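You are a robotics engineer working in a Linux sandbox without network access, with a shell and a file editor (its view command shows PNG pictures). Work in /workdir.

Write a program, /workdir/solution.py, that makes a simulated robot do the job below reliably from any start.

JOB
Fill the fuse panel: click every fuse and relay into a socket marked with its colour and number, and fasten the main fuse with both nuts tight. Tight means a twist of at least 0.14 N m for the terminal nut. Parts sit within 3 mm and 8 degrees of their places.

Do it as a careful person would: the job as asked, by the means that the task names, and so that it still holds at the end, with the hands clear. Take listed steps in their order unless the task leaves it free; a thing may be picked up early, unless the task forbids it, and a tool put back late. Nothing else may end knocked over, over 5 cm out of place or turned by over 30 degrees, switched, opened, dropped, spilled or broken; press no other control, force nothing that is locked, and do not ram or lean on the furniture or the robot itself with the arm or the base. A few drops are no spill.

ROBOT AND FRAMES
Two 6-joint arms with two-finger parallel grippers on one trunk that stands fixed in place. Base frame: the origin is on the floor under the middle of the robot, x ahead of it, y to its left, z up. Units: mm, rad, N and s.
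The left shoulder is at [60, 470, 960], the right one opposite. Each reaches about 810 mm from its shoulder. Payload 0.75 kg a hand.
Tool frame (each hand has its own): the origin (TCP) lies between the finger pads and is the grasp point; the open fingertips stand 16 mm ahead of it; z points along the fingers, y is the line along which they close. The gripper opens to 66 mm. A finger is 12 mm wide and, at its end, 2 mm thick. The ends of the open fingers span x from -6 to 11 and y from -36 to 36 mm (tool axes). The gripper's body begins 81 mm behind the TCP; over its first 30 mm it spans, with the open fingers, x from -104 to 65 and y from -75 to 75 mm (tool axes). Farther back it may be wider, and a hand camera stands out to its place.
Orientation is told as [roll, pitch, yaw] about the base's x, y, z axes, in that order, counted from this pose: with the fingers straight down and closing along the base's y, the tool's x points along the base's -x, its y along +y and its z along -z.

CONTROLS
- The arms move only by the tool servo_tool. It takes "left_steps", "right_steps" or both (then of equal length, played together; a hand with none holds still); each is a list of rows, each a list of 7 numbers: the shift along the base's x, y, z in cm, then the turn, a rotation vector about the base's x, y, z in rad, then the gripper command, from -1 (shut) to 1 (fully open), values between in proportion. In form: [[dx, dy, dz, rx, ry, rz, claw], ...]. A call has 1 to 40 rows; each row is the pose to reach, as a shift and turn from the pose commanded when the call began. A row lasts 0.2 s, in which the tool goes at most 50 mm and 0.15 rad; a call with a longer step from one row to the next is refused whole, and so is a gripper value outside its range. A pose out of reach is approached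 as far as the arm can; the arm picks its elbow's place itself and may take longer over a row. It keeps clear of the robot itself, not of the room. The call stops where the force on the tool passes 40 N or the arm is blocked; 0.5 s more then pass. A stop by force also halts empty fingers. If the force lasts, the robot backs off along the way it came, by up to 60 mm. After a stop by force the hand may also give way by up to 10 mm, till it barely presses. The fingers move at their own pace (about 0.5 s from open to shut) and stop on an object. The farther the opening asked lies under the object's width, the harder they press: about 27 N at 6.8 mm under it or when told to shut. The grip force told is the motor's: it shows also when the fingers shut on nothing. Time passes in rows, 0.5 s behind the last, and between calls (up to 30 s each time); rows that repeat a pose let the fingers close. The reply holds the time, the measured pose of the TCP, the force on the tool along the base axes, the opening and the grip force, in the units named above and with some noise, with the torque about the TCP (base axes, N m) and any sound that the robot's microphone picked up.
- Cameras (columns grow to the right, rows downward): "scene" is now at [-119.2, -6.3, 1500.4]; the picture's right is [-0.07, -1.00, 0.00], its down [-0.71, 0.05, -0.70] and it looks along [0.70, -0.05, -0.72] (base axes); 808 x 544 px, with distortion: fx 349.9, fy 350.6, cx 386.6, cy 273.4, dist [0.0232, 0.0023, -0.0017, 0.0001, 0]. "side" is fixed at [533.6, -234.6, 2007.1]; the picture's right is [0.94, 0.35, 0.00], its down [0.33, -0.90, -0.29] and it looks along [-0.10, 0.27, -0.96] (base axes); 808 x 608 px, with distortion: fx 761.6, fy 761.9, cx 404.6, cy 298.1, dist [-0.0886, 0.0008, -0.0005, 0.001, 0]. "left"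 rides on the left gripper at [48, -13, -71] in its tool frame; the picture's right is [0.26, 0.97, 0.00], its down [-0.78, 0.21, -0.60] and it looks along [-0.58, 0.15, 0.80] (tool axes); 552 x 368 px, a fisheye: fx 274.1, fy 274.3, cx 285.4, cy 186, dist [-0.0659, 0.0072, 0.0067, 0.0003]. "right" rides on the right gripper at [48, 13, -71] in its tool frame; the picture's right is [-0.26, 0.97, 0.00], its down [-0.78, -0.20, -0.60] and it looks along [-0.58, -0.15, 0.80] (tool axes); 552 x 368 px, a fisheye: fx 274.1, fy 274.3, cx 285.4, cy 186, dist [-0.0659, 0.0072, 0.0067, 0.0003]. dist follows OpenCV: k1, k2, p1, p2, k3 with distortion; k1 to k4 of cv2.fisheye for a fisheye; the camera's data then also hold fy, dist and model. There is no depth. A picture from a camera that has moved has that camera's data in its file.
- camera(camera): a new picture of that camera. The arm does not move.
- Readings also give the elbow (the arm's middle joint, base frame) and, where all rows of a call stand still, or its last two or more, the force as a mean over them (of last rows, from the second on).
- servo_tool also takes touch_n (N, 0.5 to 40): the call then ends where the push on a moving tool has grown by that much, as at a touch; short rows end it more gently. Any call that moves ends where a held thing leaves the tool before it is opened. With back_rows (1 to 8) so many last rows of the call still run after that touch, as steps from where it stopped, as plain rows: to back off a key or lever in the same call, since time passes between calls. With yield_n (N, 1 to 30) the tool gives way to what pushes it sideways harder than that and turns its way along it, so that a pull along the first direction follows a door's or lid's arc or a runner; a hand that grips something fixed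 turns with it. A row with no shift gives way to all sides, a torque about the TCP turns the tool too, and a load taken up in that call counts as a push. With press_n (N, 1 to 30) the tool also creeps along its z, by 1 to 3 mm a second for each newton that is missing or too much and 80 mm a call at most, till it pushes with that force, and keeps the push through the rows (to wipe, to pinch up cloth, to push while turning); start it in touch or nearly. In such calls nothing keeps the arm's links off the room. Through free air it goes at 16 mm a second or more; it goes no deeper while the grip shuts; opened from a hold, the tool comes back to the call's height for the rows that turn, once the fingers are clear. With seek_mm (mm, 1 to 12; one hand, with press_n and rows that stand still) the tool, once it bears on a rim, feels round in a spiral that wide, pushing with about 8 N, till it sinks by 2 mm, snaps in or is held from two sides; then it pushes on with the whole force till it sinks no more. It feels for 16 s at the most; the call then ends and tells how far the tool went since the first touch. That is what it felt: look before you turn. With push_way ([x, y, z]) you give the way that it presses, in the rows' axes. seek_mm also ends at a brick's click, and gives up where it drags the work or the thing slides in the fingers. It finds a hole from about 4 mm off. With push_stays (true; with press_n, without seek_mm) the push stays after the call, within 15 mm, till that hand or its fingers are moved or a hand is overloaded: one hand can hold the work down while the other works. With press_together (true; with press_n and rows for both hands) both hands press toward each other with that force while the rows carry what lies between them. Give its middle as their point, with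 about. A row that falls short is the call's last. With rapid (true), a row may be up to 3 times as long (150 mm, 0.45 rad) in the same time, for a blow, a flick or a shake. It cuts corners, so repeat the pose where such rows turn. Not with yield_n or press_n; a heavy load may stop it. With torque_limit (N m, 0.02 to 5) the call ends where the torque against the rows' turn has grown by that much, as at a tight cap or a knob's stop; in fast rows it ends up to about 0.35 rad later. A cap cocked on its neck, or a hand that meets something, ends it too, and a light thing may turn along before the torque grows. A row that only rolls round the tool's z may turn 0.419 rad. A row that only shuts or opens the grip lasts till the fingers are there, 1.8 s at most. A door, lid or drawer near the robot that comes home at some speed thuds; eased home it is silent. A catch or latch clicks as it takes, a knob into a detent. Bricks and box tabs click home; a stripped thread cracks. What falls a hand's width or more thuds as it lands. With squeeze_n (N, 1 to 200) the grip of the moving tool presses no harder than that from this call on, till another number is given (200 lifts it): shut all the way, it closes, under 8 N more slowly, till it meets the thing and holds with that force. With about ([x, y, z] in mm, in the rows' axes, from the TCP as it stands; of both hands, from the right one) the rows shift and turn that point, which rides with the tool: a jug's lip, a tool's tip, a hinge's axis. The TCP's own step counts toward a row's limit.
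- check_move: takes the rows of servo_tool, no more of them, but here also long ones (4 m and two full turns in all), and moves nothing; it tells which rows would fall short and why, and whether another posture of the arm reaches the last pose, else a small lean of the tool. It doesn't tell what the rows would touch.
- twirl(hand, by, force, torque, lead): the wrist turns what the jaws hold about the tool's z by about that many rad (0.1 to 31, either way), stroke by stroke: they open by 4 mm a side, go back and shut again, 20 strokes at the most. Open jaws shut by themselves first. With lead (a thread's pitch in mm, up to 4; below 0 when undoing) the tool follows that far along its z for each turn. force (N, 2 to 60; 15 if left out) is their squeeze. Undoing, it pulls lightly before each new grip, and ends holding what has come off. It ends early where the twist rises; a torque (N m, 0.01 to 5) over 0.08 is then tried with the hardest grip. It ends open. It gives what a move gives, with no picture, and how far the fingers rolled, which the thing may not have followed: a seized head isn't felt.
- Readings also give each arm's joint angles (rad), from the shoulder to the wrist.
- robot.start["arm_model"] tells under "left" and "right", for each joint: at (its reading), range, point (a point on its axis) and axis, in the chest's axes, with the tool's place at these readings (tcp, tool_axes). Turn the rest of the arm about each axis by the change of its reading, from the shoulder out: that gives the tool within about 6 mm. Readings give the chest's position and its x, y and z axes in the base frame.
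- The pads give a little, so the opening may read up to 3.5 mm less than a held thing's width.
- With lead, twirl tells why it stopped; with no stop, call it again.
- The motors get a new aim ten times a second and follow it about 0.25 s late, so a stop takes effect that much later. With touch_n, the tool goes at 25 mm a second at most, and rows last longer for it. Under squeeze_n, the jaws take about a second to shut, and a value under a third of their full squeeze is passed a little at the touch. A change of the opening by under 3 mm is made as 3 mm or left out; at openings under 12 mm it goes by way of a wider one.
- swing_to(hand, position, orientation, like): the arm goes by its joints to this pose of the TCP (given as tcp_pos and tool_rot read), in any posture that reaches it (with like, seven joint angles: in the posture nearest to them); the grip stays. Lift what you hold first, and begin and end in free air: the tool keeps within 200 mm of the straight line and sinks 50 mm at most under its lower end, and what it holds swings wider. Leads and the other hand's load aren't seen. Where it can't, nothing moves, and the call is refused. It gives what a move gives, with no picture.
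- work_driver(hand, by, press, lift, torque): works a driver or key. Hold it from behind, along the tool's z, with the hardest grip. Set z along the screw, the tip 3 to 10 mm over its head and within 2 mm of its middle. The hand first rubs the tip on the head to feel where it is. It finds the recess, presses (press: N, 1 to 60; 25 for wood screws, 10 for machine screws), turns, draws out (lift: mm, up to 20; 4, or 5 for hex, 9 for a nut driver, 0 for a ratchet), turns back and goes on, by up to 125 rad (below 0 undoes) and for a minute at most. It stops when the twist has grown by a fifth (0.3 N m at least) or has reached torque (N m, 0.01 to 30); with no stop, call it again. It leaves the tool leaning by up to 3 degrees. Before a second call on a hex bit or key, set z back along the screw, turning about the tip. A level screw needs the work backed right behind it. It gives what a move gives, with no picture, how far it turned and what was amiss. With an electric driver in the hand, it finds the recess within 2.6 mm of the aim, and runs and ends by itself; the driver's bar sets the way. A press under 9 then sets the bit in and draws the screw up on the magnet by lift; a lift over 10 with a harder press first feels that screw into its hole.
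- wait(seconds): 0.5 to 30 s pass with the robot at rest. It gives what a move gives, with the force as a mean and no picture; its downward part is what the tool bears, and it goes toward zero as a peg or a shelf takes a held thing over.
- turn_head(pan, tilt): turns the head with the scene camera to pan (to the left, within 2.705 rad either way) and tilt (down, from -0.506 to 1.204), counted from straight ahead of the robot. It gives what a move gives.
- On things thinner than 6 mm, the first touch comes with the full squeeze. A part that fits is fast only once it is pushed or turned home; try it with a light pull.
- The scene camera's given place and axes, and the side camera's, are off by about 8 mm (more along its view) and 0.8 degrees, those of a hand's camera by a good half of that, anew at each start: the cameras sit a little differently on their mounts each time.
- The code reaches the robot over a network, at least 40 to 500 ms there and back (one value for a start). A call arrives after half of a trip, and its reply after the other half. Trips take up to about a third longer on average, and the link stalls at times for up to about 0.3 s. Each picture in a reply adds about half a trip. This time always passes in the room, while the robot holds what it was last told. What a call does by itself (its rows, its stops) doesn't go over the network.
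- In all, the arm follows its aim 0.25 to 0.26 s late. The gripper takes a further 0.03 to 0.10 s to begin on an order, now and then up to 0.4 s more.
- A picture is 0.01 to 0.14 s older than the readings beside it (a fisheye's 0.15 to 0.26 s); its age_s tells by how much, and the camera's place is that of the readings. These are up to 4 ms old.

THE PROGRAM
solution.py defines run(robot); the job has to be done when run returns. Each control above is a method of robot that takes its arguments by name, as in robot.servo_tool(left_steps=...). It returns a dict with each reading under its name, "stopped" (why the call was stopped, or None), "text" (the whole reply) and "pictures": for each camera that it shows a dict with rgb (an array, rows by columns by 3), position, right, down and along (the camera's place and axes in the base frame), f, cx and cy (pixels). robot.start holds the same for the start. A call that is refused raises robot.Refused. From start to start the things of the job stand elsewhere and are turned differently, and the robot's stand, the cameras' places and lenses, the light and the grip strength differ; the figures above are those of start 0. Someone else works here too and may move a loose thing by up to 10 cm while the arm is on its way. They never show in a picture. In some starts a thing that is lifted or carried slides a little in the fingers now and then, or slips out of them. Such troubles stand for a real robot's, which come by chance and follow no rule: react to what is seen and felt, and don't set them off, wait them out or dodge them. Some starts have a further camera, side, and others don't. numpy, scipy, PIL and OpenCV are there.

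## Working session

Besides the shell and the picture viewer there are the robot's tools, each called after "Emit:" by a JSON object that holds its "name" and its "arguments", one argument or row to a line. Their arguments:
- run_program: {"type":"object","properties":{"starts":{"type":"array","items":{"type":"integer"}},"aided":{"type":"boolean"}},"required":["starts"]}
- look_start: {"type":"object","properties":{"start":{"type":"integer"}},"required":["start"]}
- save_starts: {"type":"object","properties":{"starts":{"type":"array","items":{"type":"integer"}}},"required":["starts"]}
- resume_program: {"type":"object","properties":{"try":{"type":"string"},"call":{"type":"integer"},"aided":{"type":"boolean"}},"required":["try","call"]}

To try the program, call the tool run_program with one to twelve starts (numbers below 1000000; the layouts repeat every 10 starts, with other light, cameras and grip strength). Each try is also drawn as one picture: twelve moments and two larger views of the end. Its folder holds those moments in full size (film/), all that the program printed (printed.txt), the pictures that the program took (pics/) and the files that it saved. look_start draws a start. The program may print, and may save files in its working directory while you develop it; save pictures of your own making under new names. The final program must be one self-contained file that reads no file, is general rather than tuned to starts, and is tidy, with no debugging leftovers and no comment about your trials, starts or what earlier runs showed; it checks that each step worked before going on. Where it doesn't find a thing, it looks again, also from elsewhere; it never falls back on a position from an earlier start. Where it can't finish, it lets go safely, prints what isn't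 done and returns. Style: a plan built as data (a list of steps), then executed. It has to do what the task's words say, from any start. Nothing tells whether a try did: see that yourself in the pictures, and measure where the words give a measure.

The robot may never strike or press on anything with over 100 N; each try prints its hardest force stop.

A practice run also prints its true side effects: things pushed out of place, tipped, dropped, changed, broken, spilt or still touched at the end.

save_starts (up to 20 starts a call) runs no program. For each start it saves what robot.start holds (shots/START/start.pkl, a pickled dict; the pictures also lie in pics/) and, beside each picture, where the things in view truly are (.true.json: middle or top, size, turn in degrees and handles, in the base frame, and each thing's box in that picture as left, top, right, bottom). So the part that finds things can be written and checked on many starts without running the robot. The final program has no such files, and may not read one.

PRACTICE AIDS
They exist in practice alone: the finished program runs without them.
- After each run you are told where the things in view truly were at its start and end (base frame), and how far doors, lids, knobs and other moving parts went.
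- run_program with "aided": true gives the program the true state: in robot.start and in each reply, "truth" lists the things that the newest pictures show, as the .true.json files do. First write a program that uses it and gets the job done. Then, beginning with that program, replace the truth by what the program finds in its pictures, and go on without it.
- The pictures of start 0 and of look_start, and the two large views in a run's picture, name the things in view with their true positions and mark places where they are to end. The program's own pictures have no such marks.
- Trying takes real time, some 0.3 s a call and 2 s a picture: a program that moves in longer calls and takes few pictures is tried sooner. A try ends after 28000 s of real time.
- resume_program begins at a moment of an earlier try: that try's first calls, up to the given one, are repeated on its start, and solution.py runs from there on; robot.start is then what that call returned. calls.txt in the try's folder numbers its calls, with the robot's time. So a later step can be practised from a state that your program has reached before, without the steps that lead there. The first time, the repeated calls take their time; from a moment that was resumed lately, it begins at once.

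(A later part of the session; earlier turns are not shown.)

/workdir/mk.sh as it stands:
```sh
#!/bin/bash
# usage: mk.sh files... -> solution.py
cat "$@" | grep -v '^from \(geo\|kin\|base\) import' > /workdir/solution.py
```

```bash
cd /workdir && cat src/d_arm.py && cat x_dev.py k.py && cat t82.py
```

```text
# ----------------------------------------------------------------------------------------------
# One arm: kinematics, self-calibration, and moves that make up for sag and friction.
# ----------------------------------------------------------------------------------------------

JOINTS = [0, 1, 3, 4, 5, 6]
MAX_REACH = 592.0
SETTLING_ROWS = 2                           # a picture is a little old: the arm has to be at rest before it is taken
SOFTNESS = np.array([0.006, 0.005, 0.004, 0.017, 0.017, 0.055])     # how the joints give, rad per N m


class Kinematics:
    """Waist, shoulder, elbow and a roll-pitch-roll wrist; all angles are zero with the arm straight up."""

    def __init__(self, model, chest):
        points, tip = np.array(model["point"])[JOINTS] + chest, np.array(model["tcp"]) + chest
        self.shoulder = points[1]
        self.links = norm(np.diff([points[1], points[2], points[4], tip], axis=0), axis=1)
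        q = self.inverse(pose(nearest_rotation(np.array(model["tool_axes"]).T), tip))
        sign = np.sign((self.jacobian(q)[3:].T * np.array(model["axis"])[JOINTS]).sum(1))
        zero = np.array(model["at"])[JOINTS] - sign * q
        self.limits = np.sort((np.array(model["range"])[JOINTS] - zero[:, None]) * sign[:, None], 1)

    def chain(self, q):
        R, p, axes, points = np.eye(3), self.shoulder, [], []
        for angle, axis, length in zip(q, (EZ, EY, EY, EZ, EY, EZ), (0, self.links[0], 0, self.links[1], 0, self.links[2])):
            axes.append(R @ axis)
            points.append(p)
            R = R @ rot(axis * angle)
            p = p + R[:, 2] * length
        return pose(R, p), np.array(axes), np.array(points)

    def forward(self, q):
        return self.chain(q)[0]

    def jacobian(self, q):
        T, axes, points = self.chain(q)
        return np.vstack([np.cross(axes, T[:3, 3] - points).T, axes.T])

    def levers(self, q):
        """How the fingertips move with each joint, m per rad."""
        T, axes, points = self.chain(q)
        return np.cross(axes, apply(T, FINGERTIP) - points).T / 1000

    def wrist(self, T):
        return T[..., :3, 3] - T[..., :3, 2] * self.links[2] - self.shoulder

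    def inverse(self, T):
        """Joint angles for a pose, or for each of a stack of poses."""
        (x, y, z), (a, b) = np.moveaxis(self.wrist(T), -1, 0), self.links[:2]
        waist = np.arctan2(y, x)
        elbow = np.arccos(np.clip((x * x + y * y + z * z - a * a - b * b) / (2 * a * b), -1, 1))
        lift = np.arctan2(np.hypot(x, y), z) - np.arctan2(b * np.sin(elbow), a + b * np.cos(elbow))
        forearm = Rotation.from_euler("ZY", np.stack([waist, lift + elbow], -1)).as_matrix()
        M = np.swapaxes(forearm, -1, -2) @ T[..., :3, :3]
        return np.stack([waist, lift, elbow, np.arctan2(M[..., 1, 2], M[..., 0, 2]),
                         np.arccos(np.clip(M[..., 2, 2], -1, 1)), np.arctan2(M[..., 2, 1], -M[..., 2, 0])], -1)

    def reach(self, q):
        a, b = self.links[:2]
        return np.sqrt(a * a + b * b + 2 * a * b * np.cos(np.maximum(q[..., 2], 0)))

    def weight(self, q):
        """Rough torque of the arm's own weight on each joint, N m."""
        T, axes, points = self.chain(q)
        masses = ((2, (points[1] + points[2]) / 2, 0.8), (3, (points[2] + points[4]) / 2, 0.75),
                  (6, apply(T, (-15, 0, -115)), 0.9))
        torque = np.zeros(6)
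        for carried_by, middle, mass in masses:
            torque[:carried_by] += (axes * np.cross(middle - points, -9.81e-3 * mass * EZ)).sum(1)[:carried_by]
        return torque


class Arm:
    def __init__(self, robot, side):
        self.robot, self.side = robot, side
        self.sign = 1 if side == "left" else -1
        self.clicked = False                # a click has been heard since this was last cleared
        start = robot.start
        self.kin = Kinematics(start["arm_model"][side], np.array(start["chest position"]))
        self.note(start)
        self.given_mount = inv(self.read) @ View(start["pictures"][side]).given
        self.command, self.claw = self.read, 1.0
        self.rest = pose(DOWN, (380, 500 * self.sign, 1020))
        self.base = np.eye(4)               # the panel in the robot's base frame, as this arm has it
        self.offsets = np.zeros(6)          # true joint angles less those that are read
        self.hand = np.eye(4)               # the true tool frame in that of the arm's model
        self.mount = self.given_mount       # the camera in the tool's frame
        self.local = np.eye(4)              # what the latest picture adds to the calibration, in the world
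        self.sightings, self.finger_fit = [], None
        self.neutral = None                 # the panel's grey in this hand's camera
        self.load = None                    # the part in the hand
        self.push = np.zeros(3)             # the force that the fingertips are to exert, in the base frame
        self.lags = []
        self.sag = np.array([0, 0.002, 0.004, 0.01, 0.01, 0.01])
        self.band = np.array([0.004, 0.013, 0.008, 0.003, 0.003, 0.005])
        self.bias = np.zeros(6)

    # -- readings

    def note(self, reply):
        self.reply = reply
        R = Rotation.from_euler("xyz", reply[self.side + "_tool_rot"]).as_matrix() @ DOWN
        self.read = pose(R, reply[self.side + "_tcp_pos"])
        self.opening = reply[self.side + "_opening"]
        self.clicked |= "snap" in str(reply.get("heard", ""))

    @property
    def q(self):
        return self.kin.inverse(self.read)

    @property
    def shoulder(self):
        return apply(inv(self.base), self.kin.shoulder)

    def tool_at(self, q):
        return self.local @ inv(self.base) @ self.kin.forward(q + self.offsets) @ self.hand

    @property
    def tool(self):
        return self.tool_at(self.q)

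    def place(self, q, tool):
        """Takes in where a picture shows the tool to be at these joint angles."""
        self.local = np.eye(4)
        self.local = tool @ inv(self.tool_at(q))

    def joints_for(self, T):
        return self.kin.inverse(self.base @ inv(self.local) @ T @ inv(self.hand)) - self.offsets

    def slack(self, T):
        """How far a pose lies inside the arm's reach and joint ranges, in mm or their like."""
        q = self.joints_for(T)
        stretch = np.maximum(self.kin.reach(q), norm(self.kin.wrist(self.base @ T), axis=-1) - 4)
        ranges = np.minimum(q - self.kin.limits[:, 0], self.kin.limits[:, 1] - q).min(-1) - 0.08
        return np.min([MAX_REACH - stretch, 150 * ranges, 150 * (q[..., 4] - 0.3), stretch - 230], 0)

    # -- pictures

    def look(self):
        view = View(self.robot.camera(camera=self.side)["pictures"][self.side])
        view.q, view.opening, view.neutral = self.q, self.opening, self.neutral
        self.locate(view)
        return view

    def locate(self, view):
        """Gives a picture its pose in the world and masks the fingers in it."""
        view.tool, view.mount = self.tool_at(view.q), self.mount
        view.T = inv(view.tool @ self.mount)
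        view.hidden = view.bare.copy()
        for finger in apply(inv(self.mount), finger_points(view.opening, FINGER[:, 0])[:, :, :4]):
            for a, b in zip(finger, finger[1:]):
                view.hidden |= view.cover(np.r_[a, b])

    def calibrate(self, base_guess):
        """Panel pose, joint offsets, hand and camera mount from all sightings of the panel and of the fingers."""
        prior = 1 / np.r_[40, 40, 30, 0.004, 0.004, 0.15, [0.035] * 6, [1.3] * 3, [0.004] * 3, [5.0] * 3, [0.008] * 3]
        self.local, one = np.eye(4), np.eye(6)
        for _ in range(6):
            now = np.r_[untwist(inv(base_guess) @ self.base), self.offsets, untwist(self.hand),
                        untwist(self.mount @ inv(self.given_mount))]
            blocks = []
            for q, camera, root in self.sightings:
                tool, J = self.tool_at(q), self.kin.jacobian(q + self.offsets)
                J = np.kron(np.eye(2), (self.base @ tool)[:3, :3].T) @ J
                blocks.append(root @ np.c_[-adjoint(inv(tool)), J, one, one, untwist(inv(tool) @ camera @ inv(self.mount))])
            if self.finger_fit:
                seen, root = self.finger_fit
                blocks.append(root @ np.c_[np.zeros((6, 18)), one, untwist(seen @ inv(self.mount))])
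            rows = np.concatenate([block / (1 + block[:, -1] @ block[:, -1] / 12) ** 0.25 for block in blocks])
            step = np.linalg.lstsq(np.r_[rows[:, :-1], np.diag(prior)], np.r_[rows[:, -1], -prior * now], rcond=None)[0]
            self.base, self.offsets = self.base @ twist(step[:6]), self.offsets + step[6:12]
            self.hand, self.mount = self.hand @ twist(step[12:18]), twist(step[18:]) @ self.mount

    # -- moves

    def play(self, commands, opening=None, **options):
        """Sends commanded poses (base frame) as rows; returns why the arm stopped, or None."""
        if opening is not None:
            self.claw = float(np.clip(2 * opening / FULL_OPENING - 1, -1, 1))
        for start in range(0, len(commands), 40):
            batch = commands[start:start + 40]
            rows = [[*(T[:3, 3] - self.command[:3, 3]) / 10, *rotvec(T[:3, :3] @ self.command[:3, :3].T), self.claw]
                    for T in batch]
            reply = self.robot.servo_tool(**{self.side + "_steps": [[float(v) for v in row] for row in rows]}, **options)
            self.command = batch[-1]
            self.note(reply)
            if reply["stopped"]:
                self.command = self.read
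                return reply["stopped"]
        return None

    def anchor(self):
        """Makes the commanded pose a known one that holds the arm where it is."""
        self.push = np.zeros(3)
        command = self.kin.forward(self.q + self.lead(self.q, 0))
        angles = Rotation.from_matrix(command[:3, :3] @ DOWN).as_euler("xyz")
        self.note(self.robot.swing_to(hand=self.side, position=command[:3, 3].tolist(), orientation=angles.tolist(),
                                      like=self.reply[self.side + "_joint angles"]))
        self.command = command

    def lead(self, q, way):
        """By how much the command has to lead each joint that moves that way."""
        return self.bias - self.sag * self.kin.weight(q) + self.band * way + SOFTNESS * (self.push @ self.kin.levers(q))

    def learn(self, way):
        """Refits sag and friction to the lag of those joints that have just moved a clear way."""
        q = self.q
        self.lags = self.lags[-60:] + [(self.kin.weight(q), way, self.kin.inverse(self.command) - q)]
        weight, ways, lag = (np.array(column) for column in zip(*self.lags))
        for j in range(6):
            use = ways[:, j] != 0
            A = np.c_[np.ones(use.sum()), -weight[use, j], ways[use, j]] / 0.003
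            prior = np.diag([1 / 0.004, 1 / (0.003 if j < 3 else 0.02), 1 / 0.003])
            guess = prior @ (0, 0.002, (0.004, 0.013, 0.008, 0.003, 0.003, 0.005)[j])
            fit = np.linalg.lstsq(np.r_[A, prior], np.r_[lag[use, j] / 0.003, guess], rcond=None)[0]
            self.bias[j], self.sag[j], self.band[j] = fit[0], fit[1], max(fit[2], 0.001)

    def follow(self, path, speed, opening=None):
        """Runs through joint angles (as read) at `speed` mm a row, leading each joint by its sag and friction."""
        path = np.array([self.q] + list(path))
        tools = [self.kin.forward(q) for q in path]
        cost = [max(norm(B[:3, 3] - A[:3, 3]) / speed, norm(rotvec(inv(A) @ B)) / min(0.13, speed / 200), 1e-6)
                for A, B in zip(tools, tools[1:])]
        along = np.r_[0, np.cumsum(cost)]
        marks = np.linspace(0, along[-1], int(np.ceil(along[-1])) + 1)[1:]
        if along[-1] > 1.5:
            marks = np.r_[marks[:-1], along[-1] - 0.3, along[-1]]
        lag = self.kin.inverse(self.command) - path[0]
        previous, run, commands = path[0], np.zeros(6), []
        for mark in marks:
            q = np.array([np.interp(mark, along, column) for column in path.T])
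            run = np.where((q - previous) * run < 0, 0, run) + q - previous
            lag = lag + self.lead(q, 0) - self.lead(previous, 0)
            lag = lag + np.clip(self.lead(q, np.sign(run)) - lag, -6 * np.abs(q - previous), 6 * np.abs(q - previous))
            commands.append(self.kin.forward(q + lag))
            previous = q
        stopped = self.play(self.spaced(commands) + commands[-1:] * SETTLING_ROWS, opening)
        if stopped:
            self.anchor()
            raise Trouble(f"the {self.side} arm was stopped: {stopped}")
        return np.sign(run) * (np.abs(run) > 0.03)

    def spaced(self, commands):
        """Adds rows where a step would be longer than allowed."""
        out, last = [], self.command
        for T in commands:
            count = int(np.ceil(max(norm(T[:3, 3] - last[:3, 3]) / 48, norm(rotvec(inv(last) @ T)) / 0.145, 1e-9)))
            out += [blend(last, T, (i + 1) / count) for i in range(count)]
            last = T
        return out

    def line(self, A, B):
        count = int(max(norm(B[:3, 3] - A[:3, 3]) / 12, norm(rotvec(inv(A) @ B)) / 0.08)) + 1
        return [self.joints_for(blend(A, B, (i + 1) / count)) for i in range(count)]

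    def glide(self, T, speed, opening=None):
        """Moves the tool along a straight line to a world pose."""
        self.follow(self.line(self.tool, T), speed, opening)

    def arc(self, a, b):
        count = int(np.abs(b - a).max() / 0.03) + 1
        return [a + (b - a) * (i + 1) / count for i in range(count)]

    def bear_down(self, T, force):
        """Aims at a pose, and as far beyond it as the joints give when the fingertips push straight down."""
        q, self.push = self.joints_for(T), -force * EZ
        start, end = self.kin.inverse(self.command), q + self.lead(q, -np.tanh(20 * self.kin.levers(q)[2]))
        shares = np.minimum(1, np.arange(1, force / 3 + 5) / (force / 3 + 2))
        if self.play(self.spaced([self.kin.forward(start + share * (end - start)) for share in shares])):
            self.anchor()

    def seek(self, force, width):
        """Feels for a hole and pushes into it, the command going askew just as the joints give."""
        levers = self.kin.levers(self.q)
        way = -unit(levers @ (SOFTNESS * levers[2]))
        self.play([self.command] * 3, press_n=float(-force * way[2]), push_way=way.tolist(), seek_mm=width)

    def grip(self, opening):
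        if self.play([self.command] * 2, opening):
            self.anchor()


# ---- dev only: logging, checkpoints
import pickle, time as _time, traceback, io, os
np.set_printoptions(suppress=True,linewidth=220)
wrap=lambda a,period=2*np.pi:(a+period/2)%period-period/2
M6=np.array([1,1,1,1e3,1e3,1e3]); _G=globals()
class Rec:
    def __init__(s,robot,n=0): s.robot=robot; s.start=robot.start; s.n=n; s.log=[]; s.t=0; s.Refused=robot.Refused
    def __getattr__(s,name):
        f=getattr(s.robot,name)
        def call(**k):
            r=f(**k); s.n+=1; s.t=r.get('t',s.t)
            s.log.append(dict(n=s.n,name=name,args=k,r={a:b for a,b in r.items() if a not in('pictures','truth','text')}))
            if r.get('heard'): ev('HEARD',r['heard'])
            if r.get('stopped') and 'press_n' not in k: ev('STOP',r['stopped'])
            return r
        return call
class DEV: robot=None; f=None; V=[]; last=None; depth=0; done=[]; stats={}
def ev(*a):
    DEV.f.write(f'{DEV.robot.n} {DEV.robot.t:.0f} '+' '.join(str(x) for x in a)+'\n'); DEV.f.flush(); DEV.stats[a[0]]=DEV.stats.get(a[0],0)+1
def r1(x,n=1): return ','.join(f'{v:.{n}f}' for v in np.ravel(x))
def r6(T): x=untwist(T); return r1(x[:3])+' '+r1(np.degrees(x[3:]))
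def tdesc(T): return 'lean%.0f%s az%.0f'%(np.degrees(np.arccos(np.clip(-T[2,2],-1,1))),'h' if T[2,0]>0 else 'l',np.degrees(heading(-T[:3,2])))
class Pk(pickle.Pickler):
    def persistent_id(s,o):
        if isinstance(o,type) and (_G.get(o.__name__) is o or o is _Job) and o.__name__!='Rotation': return 'c:'+o.__name__
        if isinstance(o,Rec): return 'robot'
class Up(pickle.Unpickler):
    def persistent_load(s,p): return DEV.robot if p=='robot' else _G[p[2:]]
def checkpoint(job):
    views,job.views=job.views,[]
    for a in job.arms: a.reply={k:v for k,v in a.reply.items() if k not in('pictures','truth')}
    with open(f'c{DEV.robot.n}.pkl','wb') as f: Pk(f).dump((job,DEV.done,DEV.robot.n))
    job.views=views
def wrapm(cls,name,pre=None,post=None):
    f=getattr(cls,name) if cls else _G[name]
    def g(*a,**k):
        x=pre(*a,**k) if pre else None
        r=f(*a,**k)
        if post: post(r,x,*a,**k)
        return r
    if cls: setattr(cls,name,g)
    else: _G[name]=g
def _look(v,x,arm):
    v.n,v.h,v.fits=DEV.robot.n,arm.side,[]; DEV.V.append(v.__dict__ and {'n':v.n}); v.meta=DEV.V[-1]; v.meta.update(h=v.h,q=v.q,opening=v.opening,neutral=v.neutral,fits=v.fits,T=v.T,tool=v.tool,mount=arm.mount)
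wrapm(Arm,'look',post=_look)
def _pf(r,x,arm,v,*a,**k):
    if not hasattr(v,'pf') or r.good>1.08*v.pf[0]+6: v.pf=(r.good,r.seen,untwist(r.X))
wrapm(None,'fit_panel',post=_pf)
def _look2(v,x,job,arm): v.meta.update(T=v.T,tool=v.tool,pf=v.pf,placed=v.placed,parts=[(p.kind,p.colour,p.T) for p in job.room.parts if p.T is not None]); DEV.view=v
wrapm(Eyes,'look',post=_look2)
def _fit(r,x,kind,T,views,*a,**k):
    DEV.last=r
    if len(views)==1 and hasattr(views[0],'fits'): views[0].fits.append((kind,r[0],r[1].good,r[1].seen))
wrapm(None,'fit_part',post=_fit)
def pfs(v): return 'panel %d/%d %s'%(v.pf[0],v.pf[1],r1(v.pf[2][:3])) if v.pf[1]>30 else ''
wrapm(Eyes,'track',pre=lambda j,p,*a:p.T,post=lambda r,T,j,p,vs,*a:(len(vs)==1 or not r) and ev('track' if r else 'TRACKFAIL',p.name,f'{DEV.last[1].good}/{DEV.last[1].seen}',r1((DEV.last[0]-T)[:3,3]),r1(np.degrees(rotvec(DEV.last[0]@inv(T)))),pfs(vs[-1]) if vs else 'noviews'))
wrapm(None,'fit_held',post=lambda r,x,*a:setattr(DEV,'held',r[1]))
wrapm(Hands,'gauge',pre=lambda j,p,*a:p.H,post=lambda v,H,j,p,*a:ev('gauge',p.name,'%d/%d'%(DEV.held.good,DEV.held.seen),'d%.1f'%DEV.held.X[2,3],'n%d'%len(v.fits),r6(shift(-FINGERTIP)@p.H@inv(H)@shift(FINGERTIP)),'op',p.arm.opening,pfs(v)))
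wrapm(Hands,'pick',pre=lambda j,p,l:ev('pick',p.name,l.arm.side,l.width,r1(p.middle,0),tdesc(l.source@l.G),'sl%.0f'%l.arm.slack(l.source@l.G),'->',r1(l.target[:3,3],0),tdesc(l.target@l.G),'last' if l.last else ''))
wrapm(Hands,'put_down',pre=lambda j,p,T,*a:ev('put',p.name,r1(T[:3,3],0),tdesc(T@inv(p.H))))
wrapm(Hands,'hover',post=lambda r,x,j,p,T,*h:r or ev('HOVERFAIL',p.name,'sl%.0f'%p.arm.slack(T@inv(p.H))))
wrapm(Hands,'set_aside',pre=lambda j,p:ev('ASIDE',p.name))
wrapm(Job,'lift_off',pre=lambda j,p,*a:ev('LIFTOFF',p.name))
wrapm(Hands,'release',pre=lambda j,p:ev('release',p.name,r6(p.arm.tool@p.H)))
wrapm(Hands,'drag',pre=lambda j,p,d:ev('DRAG',p.name,r1(p.middle,0)),post=lambda r,x,j,p,d:ev('dragged',r1(p.middle,0)))
wrapm(None,'plan_drag',post=lambda r,x,room,a,p,o:ev('dragplan',round(r[0],1),*(() if r[1] is None else (tdesc(r[1]),r1(r[2],0),o,'sl%.0f'%a.slack(r[1])))))
wrapm(None,'plan_strokes',post=lambda r,x,*a:ev('strokes',r[0].side,tdesc(r[1]),len(r[2]),r[3],r1(np.degrees(r[2][[0,-1]]),0)))
wrapm(Hands,'back_off',pre=lambda j:ev('BACKOFF','op',j.busy.opening))
wrapm(Eyes,'find',pre=lambda j,p,n,**k:ev('FIND',p.name,r1(n,0)),post=lambda r,x,j,p,n,**k:ev('found',r1(p.middle,0),r1(p.T[2,:3],2),p.level))
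wrapm(Eyes,'follow_panel',pre=lambda j,M:ev('rebase',r6(M)))
wrapm(Eyes,'recheck_panel',pre=lambda j,a:ev('RECHECK'))
wrapm(None,'measure',post=lambda r,x,*a:DEV.m.append(r[0]))
wrapm(None,'detect',pre=lambda *a,**k:setattr(DEV,'m',[]),post=lambda r,x,p,*a,**k:ev('detect' if r else 'undetected',p.name,r1(sorted(DEV.m)[::-1][:3],2),*((r1(p.middle,0),r1(p.T[2,:3],2)) if r else ())))
wrapm(Eyes,'take_stock',post=lambda r,x,j,*a:ev('stock',len(j.views),[r1(h.T[:2,3],0)+'@%.0f'%np.degrees(heading(h.T[:3,0])) for h in j.room.holders],[p.name for p in j.room.parts if p.T is None]))
wrapm(Job,'press',pre=lambda j,p,g,*a,**k:r6(shift(-g[:3,3])@p.arm.tool@p.H@pose(g[:3,:3].T)),post=lambda r,x,j,p,g,*a,**k:ev('press',p.name,tdesc(p.arm.tool),x,'=>',r6(shift(-g[:3,3])@p.arm.tool@p.H@pose(g[:3,:3].T)),'CLICK' if p.arm.clicked else '','' if len(a)>1 and a[1] else 'plain','F',r1(DEV.robot.log[-2]['r'][p.arm.side+'_contact_force'],0),(DEV.robot.log[-2]['r']['stopped'] or '').split(': ',1)[-1].replace('it sank and bears again, or is held from two sides; the commanded pose is now the measured one','sank')[:70]))
wrapm(Arm,'grip',post=lambda r,x,a,o:o==0 and a.load is None and not(DEV.view.fits and DEV.view.fits[-1][0]=='nut' and DEV.view.fits[-1][1][2,3]>3) and ev('grip','op',a.opening,'F',a.reply[a.side+'_grip_force'],r1(apply(a.tool,FINGERTIP))))
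def _sw(r,x,w,end):
    if end==1: DEV.sw=(x,miss(w.arm,w.tools()[-1]),w.arm.opening,np.dot(w.arm.reply[w.arm.side+"_moment"],w.arm.read[:3,2])/w.arm.read[2,2])
def _st(r,x,w,g,fe,lo):
    f=[f for f in DEV.view.fits if f[0]=='nut']; x,e,op,tw=DEV.sw
    ev('stroke','z%.1f'%w.nut.home[2,3],'%d/%d'%f[-1][2:] if f else '-','tw%.2f'%tw,'op',op,'start',r1(x),'end',r1(e),'lead',r1(w.leads,0),'p%d/%d'%DEV.view.pf[:2],'' if r is None else 'roll %.2f'%r)
wrapm(Wrench,'swing',pre=lambda w,e:miss(w.arm,w.tools()[0]),post=_sw)
wrapm(Wrench,'stroke',post=_st)
wrapm(Job,'offer',post=lambda r,x,j,p,g,h:None)
def _tr(s,*a): Exception.__init__(s,*a); ev('TROUBLE',*a)
Trouble.__init__=_tr
_attempt,_run,_Job=attempt,run,Job
def attempt(job,step):
    if step[0] in DEV.done: return None
    if STOP_AT and STOP_AT in step[0] or DEV.robot.t>T_MAX: raise SystemExit
    def act(*a):
        try: step[1](*a)
        except Trouble: raise
        except Exception: ev('CRASH',traceback.format_exc()[-900:]); raise
    checkpoint(job); ev('STEP',step[0]); r=_attempt(job,(step[0],act,*step[2:]))
    if r is None: DEV.done.append(step[0])
    else: ev('FAILED',step[0],r)
    return r
RESUME={}; STOP_AT=None; T_MAX=7000
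def run(robot):
    DEV.robot=Rec(robot); DEV.f=open('ev.txt','w'); t=_time.time(); global Job
    key=RESUME.get('path')
    if key:
        job,DEV.done,DEV.robot.n=Up(open(key,'rb')).load(); Job=lambda r:job
        for p in job.room.parts: p.__dict__={**Part(0,0).__dict__,**p.__dict__}
        for a in job.arms: a.push=np.zeros(3)
    try: _run(DEV.robot)
    except SystemExit: pass
    except Exception: ev('CRASH',traceback.format_exc()); print(traceback.format_exc()[-700:])
    finally:
        pickle.dump(dict(V=DEV.V,log=DEV.robot.log),open('log.pkl','wb'))
        import resource; print(resource.getrusage(0).ru_maxrss//1024,'MB',len(DEV.done),'steps',round(DEV.robot.t),'s',round(_time.time()-t),'real',{k:v for k,v in DEV.stats.items() if k.isupper() and k not in('STEP','HEARD') or k in('press','rebase')})
T_MAX=5200
from ck import *
from ov import getlog
import sys
W,H=520,300; ims=[]
for run,s in [(int(a.split(':')[0]),int(a.split(':')[1])) for a in sys.argv[1:]]:
    ev=[l.split() for l in open(f'runs/{run:03d}_start{s}/ev.txt')]; L=getlog(run,s)
    idx=[i for i,e in enumerate(ev) if e[2]=='strokes']+[len(ev)]
    for a,b in zip(idx,idx[1:]):
        st=[e for e in ev[a:b] if e[2]=='stroke']
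        if len(st)<8: continue
        sink=(int(ev[a][6])-1)*.1/2/np.pi; ns=np.array([int(e[0]) for e in st]); turns=np.cumsum([float(e[7])<25 for e in st])*sink
        im=np.full((H,W,3),255,np.uint8); X=lambda t:int(20+t*(W-30)/9); Y=lambda z:int(H-10-(z-5.5)*(H-20)/8)
        for z in range(6,14): cv2.line(im,(0,Y(z)),(W,Y(z)),(220,220,220)); cv2.putText(im,str(z),(0,Y(z)),0,.35,(0,0,0))
        for t in range(10): cv2.line(im,(X(t),0),(X(t),H),(220,220,220))
        cv2.line(im,(X(0),Y(12.8)),(X(7),Y(5.8)),(0,200,0))
        for m in L['V']:
            if ns[0]-8<=m['n']<=ns[-1]:
                f=[f for f in m['fits'] if f[0]=='nut']
                if f and f[-1][2]>.42*f[-1][3] and m.get('placed'): k=np.searchsorted(ns,m['n']); cv2.circle(im,(X(turns[k]),Y(f[-1][1][2,3])),2,(255,0,0) if ns[k]-m['n']<=1 else (0,0,255),-1)
        for e,t in zip(st,turns):
            cv2.circle(im,(X(t),Y(10+6*float(e[5][2:]))),2,(150,150,150),-1)
            if 'roll' in e: cv2.circle(im,(X(t),Y(10+6*float(e[-1]))),2,(0,0,0),-1)
        cv2.putText(im,f'{s} '+' '.join(ev[a][3:]),(150,15),0,.45,(0,0,0)); ims.append(im)
save('o',grid(ims,3))
```

```bash
cd /workdir && ./mk.sh src/*.py x_dev.py k.py; time timeout 550 python3 t31.py 1 2>&1 | tail -30
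```

```text
Nut 1 is down, and holds against 0.27 N m.
Nut 2 is down, and holds against 0.26 N m.
329 MB 26 steps 1732 s 42 real {'press': 20}
real	0m43.182s
user	0m48.882s
sys	0m0.855s
```

```bash
cd /workdir && cat src/a_geo.py src/b_model.py src/e_panel.py src/i_move.py
```

```text
import contextlib
import functools
import itertools

import cv2
import numpy as np
from scipy import ndimage
from scipy.optimize import least_squares
from scipy.spatial.transform import Rotation

# ----------------------------------------------------------------------------------------------
# Geometry. Poses are 4 x 4 matrices. "World" is the panel's frame: its origin is the middle of
# the panel's top, x runs from the blade row to the relay row, z is up. Units: mm, rad, N.
# ----------------------------------------------------------------------------------------------

EX, EY, EZ = np.eye(3)
DOWN = np.diag([-1.0, 1.0, -1.0])
norm = np.linalg.norm


def pose(R=None, p=(0, 0, 0)):
    T = np.eye(4)
    if R is not None:
        T[:3, :3] = R
    T[:3, 3] = p
    return T


def poses(R, p):
    T = np.tile(np.eye(4), (len(R), 1, 1))
    T[:, :3, :3], T[:, :3, 3] = R, p
    return T


def shift(*p):
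    return pose(None, np.ravel(p))


def inv(T):
    return pose(T[:3, :3].T, -T[:3, :3].T @ T[:3, 3])


def rot(vector):
    return cv2.Rodrigues(np.asarray(vector, float))[0]


def rotvec(R):
    return Rotation.from_matrix(R[:3, :3]).as_rotvec()


def rx(a):
    return rot((a, 0, 0))


def ry(a):
    return rot((0, a, 0))


def rz(a):
    return rot((0, 0, a))


def apply(T, P):
    return np.asarray(P, float) @ T[:3, :3].T + T[:3, 3]


def apply_each(T, P):
    """The points in each of a stack of poses."""
    return P @ np.swapaxes(T[:, :3, :3], 1, 2) + T[:, None, :3, 3]


def twist(x):
    return pose(rot(x[3:6]), x[:3])


def untwist(T):
    return np.r_[T[:3, 3], rotvec(T)]


def adjoint(T):
    """Takes a small motion (shift, turn) from a frame to the frame that this one has the pose T in."""
    R = T[:3, :3]
    return np.block([[R, np.cross(T[:3, 3], R.T).T], [0 * R, R]])


def blend(A, B, t):
    return pose(A[:3, :3] @ rot(t * rotvec(A[:3, :3].T @ B[:3, :3])), A[:3, 3] * (1 - t) + B[:3, 3] * t)


def unit(v):
    return np.asarray(v, float) / (norm(v, axis=-1, keepdims=True) + 1e-12)


def heading(v):
    return np.arctan2(v[1], v[0])


def nearest_rotation(M):
    u, _, vt = np.linalg.svd(np.asarray(M, float))
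    return u @ vt


def first(items):
    return items[0]


def leaning(azimuth, lean, camera_low=True):
    """Tool axes for fingers that point down, tipped by `lean` so that the wrist lies toward `azimuth`."""
    return rz(azimuth + np.pi) @ ry(-lean) @ rz(0 if camera_low else np.pi) @ DOWN


class Trouble(Exception):
    """A step did not come off; the text says what was seen or felt."""


class OutOfReach(Trouble):
    """A part cannot be got at as things stand."""


# ----------------------------------------------------------------------------------------------
# Dimensions of the panel, the parts and the gripper.
# ----------------------------------------------------------------------------------------------

BENCH = -30.0
HOLDER_TOP = -11.0
# The two wooden holders: size of the top, and middles of the slots in it.
HOLDERS = (((210.0, 112.0), [(x, y) for x in (35.8, -20.2, -76.2) for y in (40, 0, -40) if (x, y) != (35.8, -40)]),
           ((210.0, 134.0), []))

# Size of each body. A part's own frame has its origin under the middle of the body, as it is fitted.
BODY = {"blade": (29.0, 9.0, 21.5), "cartridge": (15.0, 12.0, 28.0), "relay": (26.0, 22.0, 24.0),
        "main": (17.0, 25.0, 14.0), "nut": (18.0, 18.0, 14.0)}
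PINS = {"blade": 12.5, "cartridge": 0.0, "relay": 12.0, "main": 0.0, "nut": 0.0}
SUNK = {"cartridge": 14.0, "relay": 12.0}        # how deep they stand in the tray
POCKET = {"blade": 7.0, "cartridge": 11.0, "relay": 3.0}

# Kind, socket middle and label middle.
SOCKETS = ([("blade", (-47.6, 105.25 - 29 * i), (-72.0, 105.3 - 29 * i)) for i in range(8)]
           + [("cartridge", (7.25, 107.7 - 29 * i), (-11.2, 107.7 - 29 * i)) for i in range(5)]
           + [("relay", (59.15, 84.7 - 54 * i), (36.17, 84.65 - 54 * i)) for i in range(4)])
LABELS = [(*label, 15.1, 24.1) for _, _, label in SOCKETS] + [(-14.7, -73.0, 9.1, 44.1)]
STUDS = np.array([(5.1, -48.1), (5.1, -98.1)])
STUD_TOP, COLLAR_TOP = 20.0, 5.0
MAIN_HOME = pose(rz(np.pi / 2), (*STUDS.mean(0), 3.0))
NUT_START, NUT_SEAT = 12.8, 6.8             # height of a nut where its thread takes, and where it is down
PITCH = 1.0
TIGHT = 0.16                                # N m

# Sections of a finger along the tool's z: z, x from, x to, y from, y to (y outward from the tip's face).
FINGER = np.array([(16, -2.5, 7.5, 0.0, 1.7), (-20, -15.7, 15.0, 3.7, 17.3), (-40, -23.0, 20.0, 5.8, 25.0),
                   (-47, -26.0, 29.0, 6.0, 27.0), (-60, -29.0, 31.0, 6.0, 28.0), (-81, -21.0, 23.0, 6.0, 28.0)])
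FINGERTIP = np.array([2.5, 0.0, 16.0])
FULL_OPENING = 66.0


def lines(spec):
    """Turns (from, to, outward, count) into an array of (point, tangent, outward) along edges."""
    out = []
    for a, b, outward, count in spec:
        a, b = np.array(a, float), np.array(b, float)
        out += [[a + (b - a) * (i + 0.5) / count, unit(b - a), outward] for i in range(count)]
    return np.array(out, float).reshape(-1, 3, 3)


def moved(T, edges):
    return np.stack([apply(T, edges[:, 0]), edges[:, 1] @ T[:3, :3].T, edges[:, 2] @ T[:3, :3].T], 1)


def rectangle(x, y, length, width, sign=1):
    spec = []
    for s in (-1, 1):
        u, v = x + s * length / 2, y + s * width / 2
        spec.append(((u, y - 0.4 * width, 0), (u, y + 0.4 * width, 0), (s * sign, 0, 0), max(2, round(width / 4))))
        spec.append(((x - 0.4 * length, v, 0), (x + 0.4 * length, v, 0), (0, s * sign, 0), max(2, round(length / 4))))
    return lines(spec)


def circle(x, y, z, radius, count):
    """Edge points of a level circle; a negative radius makes it a hole."""
    a = np.arange(count) * 2 * np.pi / count
    out = np.c_[np.cos(a), np.sin(a), 0 * a]
    return np.stack([(x, y, z) + radius * out, np.cross(EZ, out), out], 1)


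LABEL_EDGES = np.concatenate([rectangle(*label) for label in LABELS])
SOCKET_EDGES = [rectangle(*middle, BODY[kind][0] + 0.55, BODY[kind][1] + 0.55, -1) for kind, middle, _ in SOCKETS]


def finger_edges(opening):
    """The straight edges of both fingers that outline them for the hand's camera."""
    spec = []
    for s in (-1, 1):
        y = s * (opening / 2 + 0.05)
        near, far = np.array([7.43, y, 16.0]), np.array([-2.41, y, 16.0])
        outer = near + s * 1.6 * EY
        back, front = np.array([-0.366, s * 0.104, -1]), np.array([0.205, s * 0.433, -1])
        spec += [(far + 2 * back, far + 50 * back, (0, -s, 0), 14),
                 (outer + 2 * front, outer + 30 * front, (0, s, 0.3), 12),
                 (near - 2 * EX, far + 1.5 * EX, (0, -s, 0), 6)]
    return lines(spec)


def tip_corners(opening):
    return finger_points(opening, FINGER[:1, 0]).reshape(-1, 3)


def finger_points(opening, heights, across=2):
    """Points on the outline of the fingers: array of (finger, height, point, xyz)."""
    x0, x1, y0, y1 = (np.interp(-heights, -FINGER[:, 0], FINGER[:, k])[:, None] for k in range(1, 5))
    t = np.linspace(0, 1, across)
    u, v = np.r_[t, t, 0, 1], np.r_[0 * t, 0 * t + 1, 0.5, 0.5]
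    x, y = x0 + (x1 - x0) * u, opening / 2 + y0 + (y1 - y0) * v
    return np.array([np.stack([x, s * y, heights[:, None] + 0 * x], -1) for s in (-1, 1)])


# ----------------------------------------------------------------------------------------------
# Finding the panel, and calibrating an arm on its labels.
# ----------------------------------------------------------------------------------------------

def find_panel(view):
    """The panel's pose in the base frame from an overview picture, with a score from 0 to 1."""
    step = 2.0
    xs, ys = np.arange(250, 850, step), np.arange(-450, 600, step)
    grey = np.sqrt(view.rgb.max(2) + 8)
    best = (-1.0, None)
    for z in (830, 790, 870):
        top = np.nan_to_num(sample(grey, view.pixels(ground(xs, ys, z))), nan=8.0)
        top = cv2.GaussianBlur(top, (0, 0), 1.0) - cv2.GaussianBlur(top, (0, 0), 9.0)
        for yaw in np.radians(np.arange(-24, 25, 3)):
            P = ground(np.arange(-42, 43) * step, np.arange(-62, 63) * step, 0) @ rz(yaw)
            pattern = np.zeros(P.shape[:2], np.float32)
            for x, y, length, width in LABELS:
                pattern[(np.abs(P[..., 0] - x) < length / 2) & (np.abs(P[..., 1] - y) < width / 2)] = 1
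            pattern = cv2.GaussianBlur(pattern, (0, 0), 1.5) - cv2.GaussianBlur(pattern, (0, 0), 9.0)
            scores = cv2.matchTemplate(top, pattern, cv2.TM_CCOEFF_NORMED)
            i, j = np.unravel_index(scores.argmax(), scores.shape)
            score = scores[i, j] - 0.08 * (z != 830)
            if score > best[0]:
                best = (score, pose(rz(yaw), (xs[i + 42], ys[j + 62], z)))
    return best


def fit_panel(arm, view, sigma, solids=(), wide=False):
    """Fits the panel to a hand camera's picture; the correction is a motion in the tool's frame."""
    edges, T = np.concatenate([LABEL_EDGES] + SOCKET_EDGES), inv(arm.mount)
    at, n = normals(view, view.T, edges)
    resolved = ((view.pixels(edges[:, 0] + edges[:, 2]) - at) * n).sum(1) > 0.7
    use = resolved & in_sight(view.eye, edges[:, 0], solids, 1.5)
    edges = moved(inv(view.tool), edges)
    sights = [(view, view.grey(), T, edges[use])]
    if not wide:
        return align(sights, sigma, reaches=(3, 2, 1.5))
    rough = [(view, view.grey(1.5), T, edges[:len(LABEL_EDGES):2])]
    best = None
    for seed in range(6):
        fit = align(sights, 2 * np.asarray(sigma), search(rough, sigma, seed, count=4000))
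        if best is None or fit.good > best.good:
            best = fit
        if best.support > 0.7:
            break
    return best


def root_of(information, sigma):
    """Square root of the information that is left once an error of `sigma` is allowed for."""
    covariance = np.linalg.inv(information + 1e-6 * np.diag(1 / np.square(sigma))) + np.diag(np.square(sigma))
    return np.linalg.cholesky(np.linalg.inv(covariance)).T


def record_sighting(arm, view, fit):
    camera = view.tool @ inv(fit.X) @ arm.mount
    arm.sightings.append((view.q, camera, root_of(fit.information, [0.3] * 3 + [0.0015] * 3)))


def fit_fingers(arm, views):
    """Finds the camera's place on the gripper from the fingers' outline, in pictures with changing background."""
    sights = []
    for opening in sorted({round(view.opening / 10) for view in views}):
        group = [view for view in views if round(view.opening / 10) == opening]
        mean = np.mean([view.rgb.mean(2) for view in group], 0)
        image = -cv2.GaussianBlur(np.sqrt(mean + 8), (0, 0), 0.6)
        sights.append((group[0], image, inv(arm.given_mount), finger_edges(np.mean([view.opening for view in group]))))
    sigma = [5.0] * 3 + [0.008] * 3
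    fit = max((align(sights, sigma, search(sights, sigma, seed, gap=3.0, cap=1.5), floor=0.2) for seed in range(4)),
              key=lambda fit: fit.good)
    arm.finger_fit = (inv(fit.X) @ arm.given_mount, root_of(fit.information, [0.1] * 3 + [0.001] * 3))


# ----------------------------------------------------------------------------------------------
# Getting about over the bench, and places to look from.
# ----------------------------------------------------------------------------------------------

def raised(arm, T, points, floor):
    """The pose lifted till these points of the hand are above `floor`, and drawn in as far as the reach demands."""
    lifted = shift(0, 0, max(0.0, floor - apply(T, points)[:, 2].min())) @ T
    inward = unit((arm.shoulder - T[:3, 3]) * (1, 1, 0))
    tries = np.array([shift(inward * d) @ lifted for d in range(0, 80, 2)])
    return tries[np.argmax(np.minimum(arm.slack(tries), min(0.0, arm.slack(T))))]


def travel(arm, room, T, opening=None):
    """Goes up, across by the joints and down to a pose, no higher than the things on the way demand."""
    arm.local, load = np.eye(4), arm.load
    points = np.concatenate([hand_points(arm, width) for width in (arm.opening, opening or arm.opening)])
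    if load:
        points = np.r_[points, apply(load.H, load.points(6))]
    for floor in (room.unseen + 14, 28, 40, 55, 80, 120):
        A, B = (raised(arm, end, points, max(floor, room.unseen + 14)) for end in (arm.tool, T))
        across = arm.arc(arm.joints_for(A), arm.joints_for(B))
        P = apply_each(np.array([arm.tool_at(q) for q in across]), points)
        if room.gaps(P, load).min() > 12 and P[..., 2].min() > room.unseen + 6:
            break
    arm.learn(arm.follow(arm.line(arm.tool, A) + across + arm.line(B, T), 28 if load else 38, opening))


def vantages(arm, room, target, distance):
    """Tool poses that put the target in the clear half of the hand camera's picture, and what each costs."""
    toward, ray = heading(arm.shoulder - target), unit(arm.mount[:3, 2] + (0.25, 0, 0.1))
    R = np.array([leaning(toward + swing, lean, low) for swing in np.arange(-1.2, 1.3, 0.3)
                  for lean in np.arange(0.05, 1.2, 0.15) for low in (True, False)])
    scales = np.array([1.0, 1.2, 1.5, 1.9])
    T = np.concatenate([poses(R, target - R @ (arm.mount[:3, 3] + distance * scale * ray)) for scale in scales])
    cost = np.repeat(2 * np.log(scales), len(R)) + 4 * (1 + (T[:, :3, :3] @ ray)[:, 2])
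    P = apply_each(T, hand_points(arm, FULL_OPENING))
    free = (P[..., 2].min(1) > room.unseen + 15) & (room.gaps(P, most=21).min(1) > 20)
    ok = free & (arm.slack(T) > 8) & (np.abs(arm.joints_for(T)[:, 3]) < 2)
    return T[ok], cost[ok]


def vantage(arm, room, target, distance, unlike=()):
    """A handy pose to look at the target from, its camera away from the given places if that can be."""
    T, cost = vantages(arm, room, np.asarray(target, float), distance)
    if not len(T):
        return None, np.inf
    cost = cost + 0.12 * np.abs(arm.joints_for(T) - arm.q).max(1)
    for eye in unlike:
        cost = cost + 2 * np.exp(-norm((T @ arm.mount)[:, :3, 3] - eye, axis=1) / 50)
    return T[cost.argmin()], cost.min()
```

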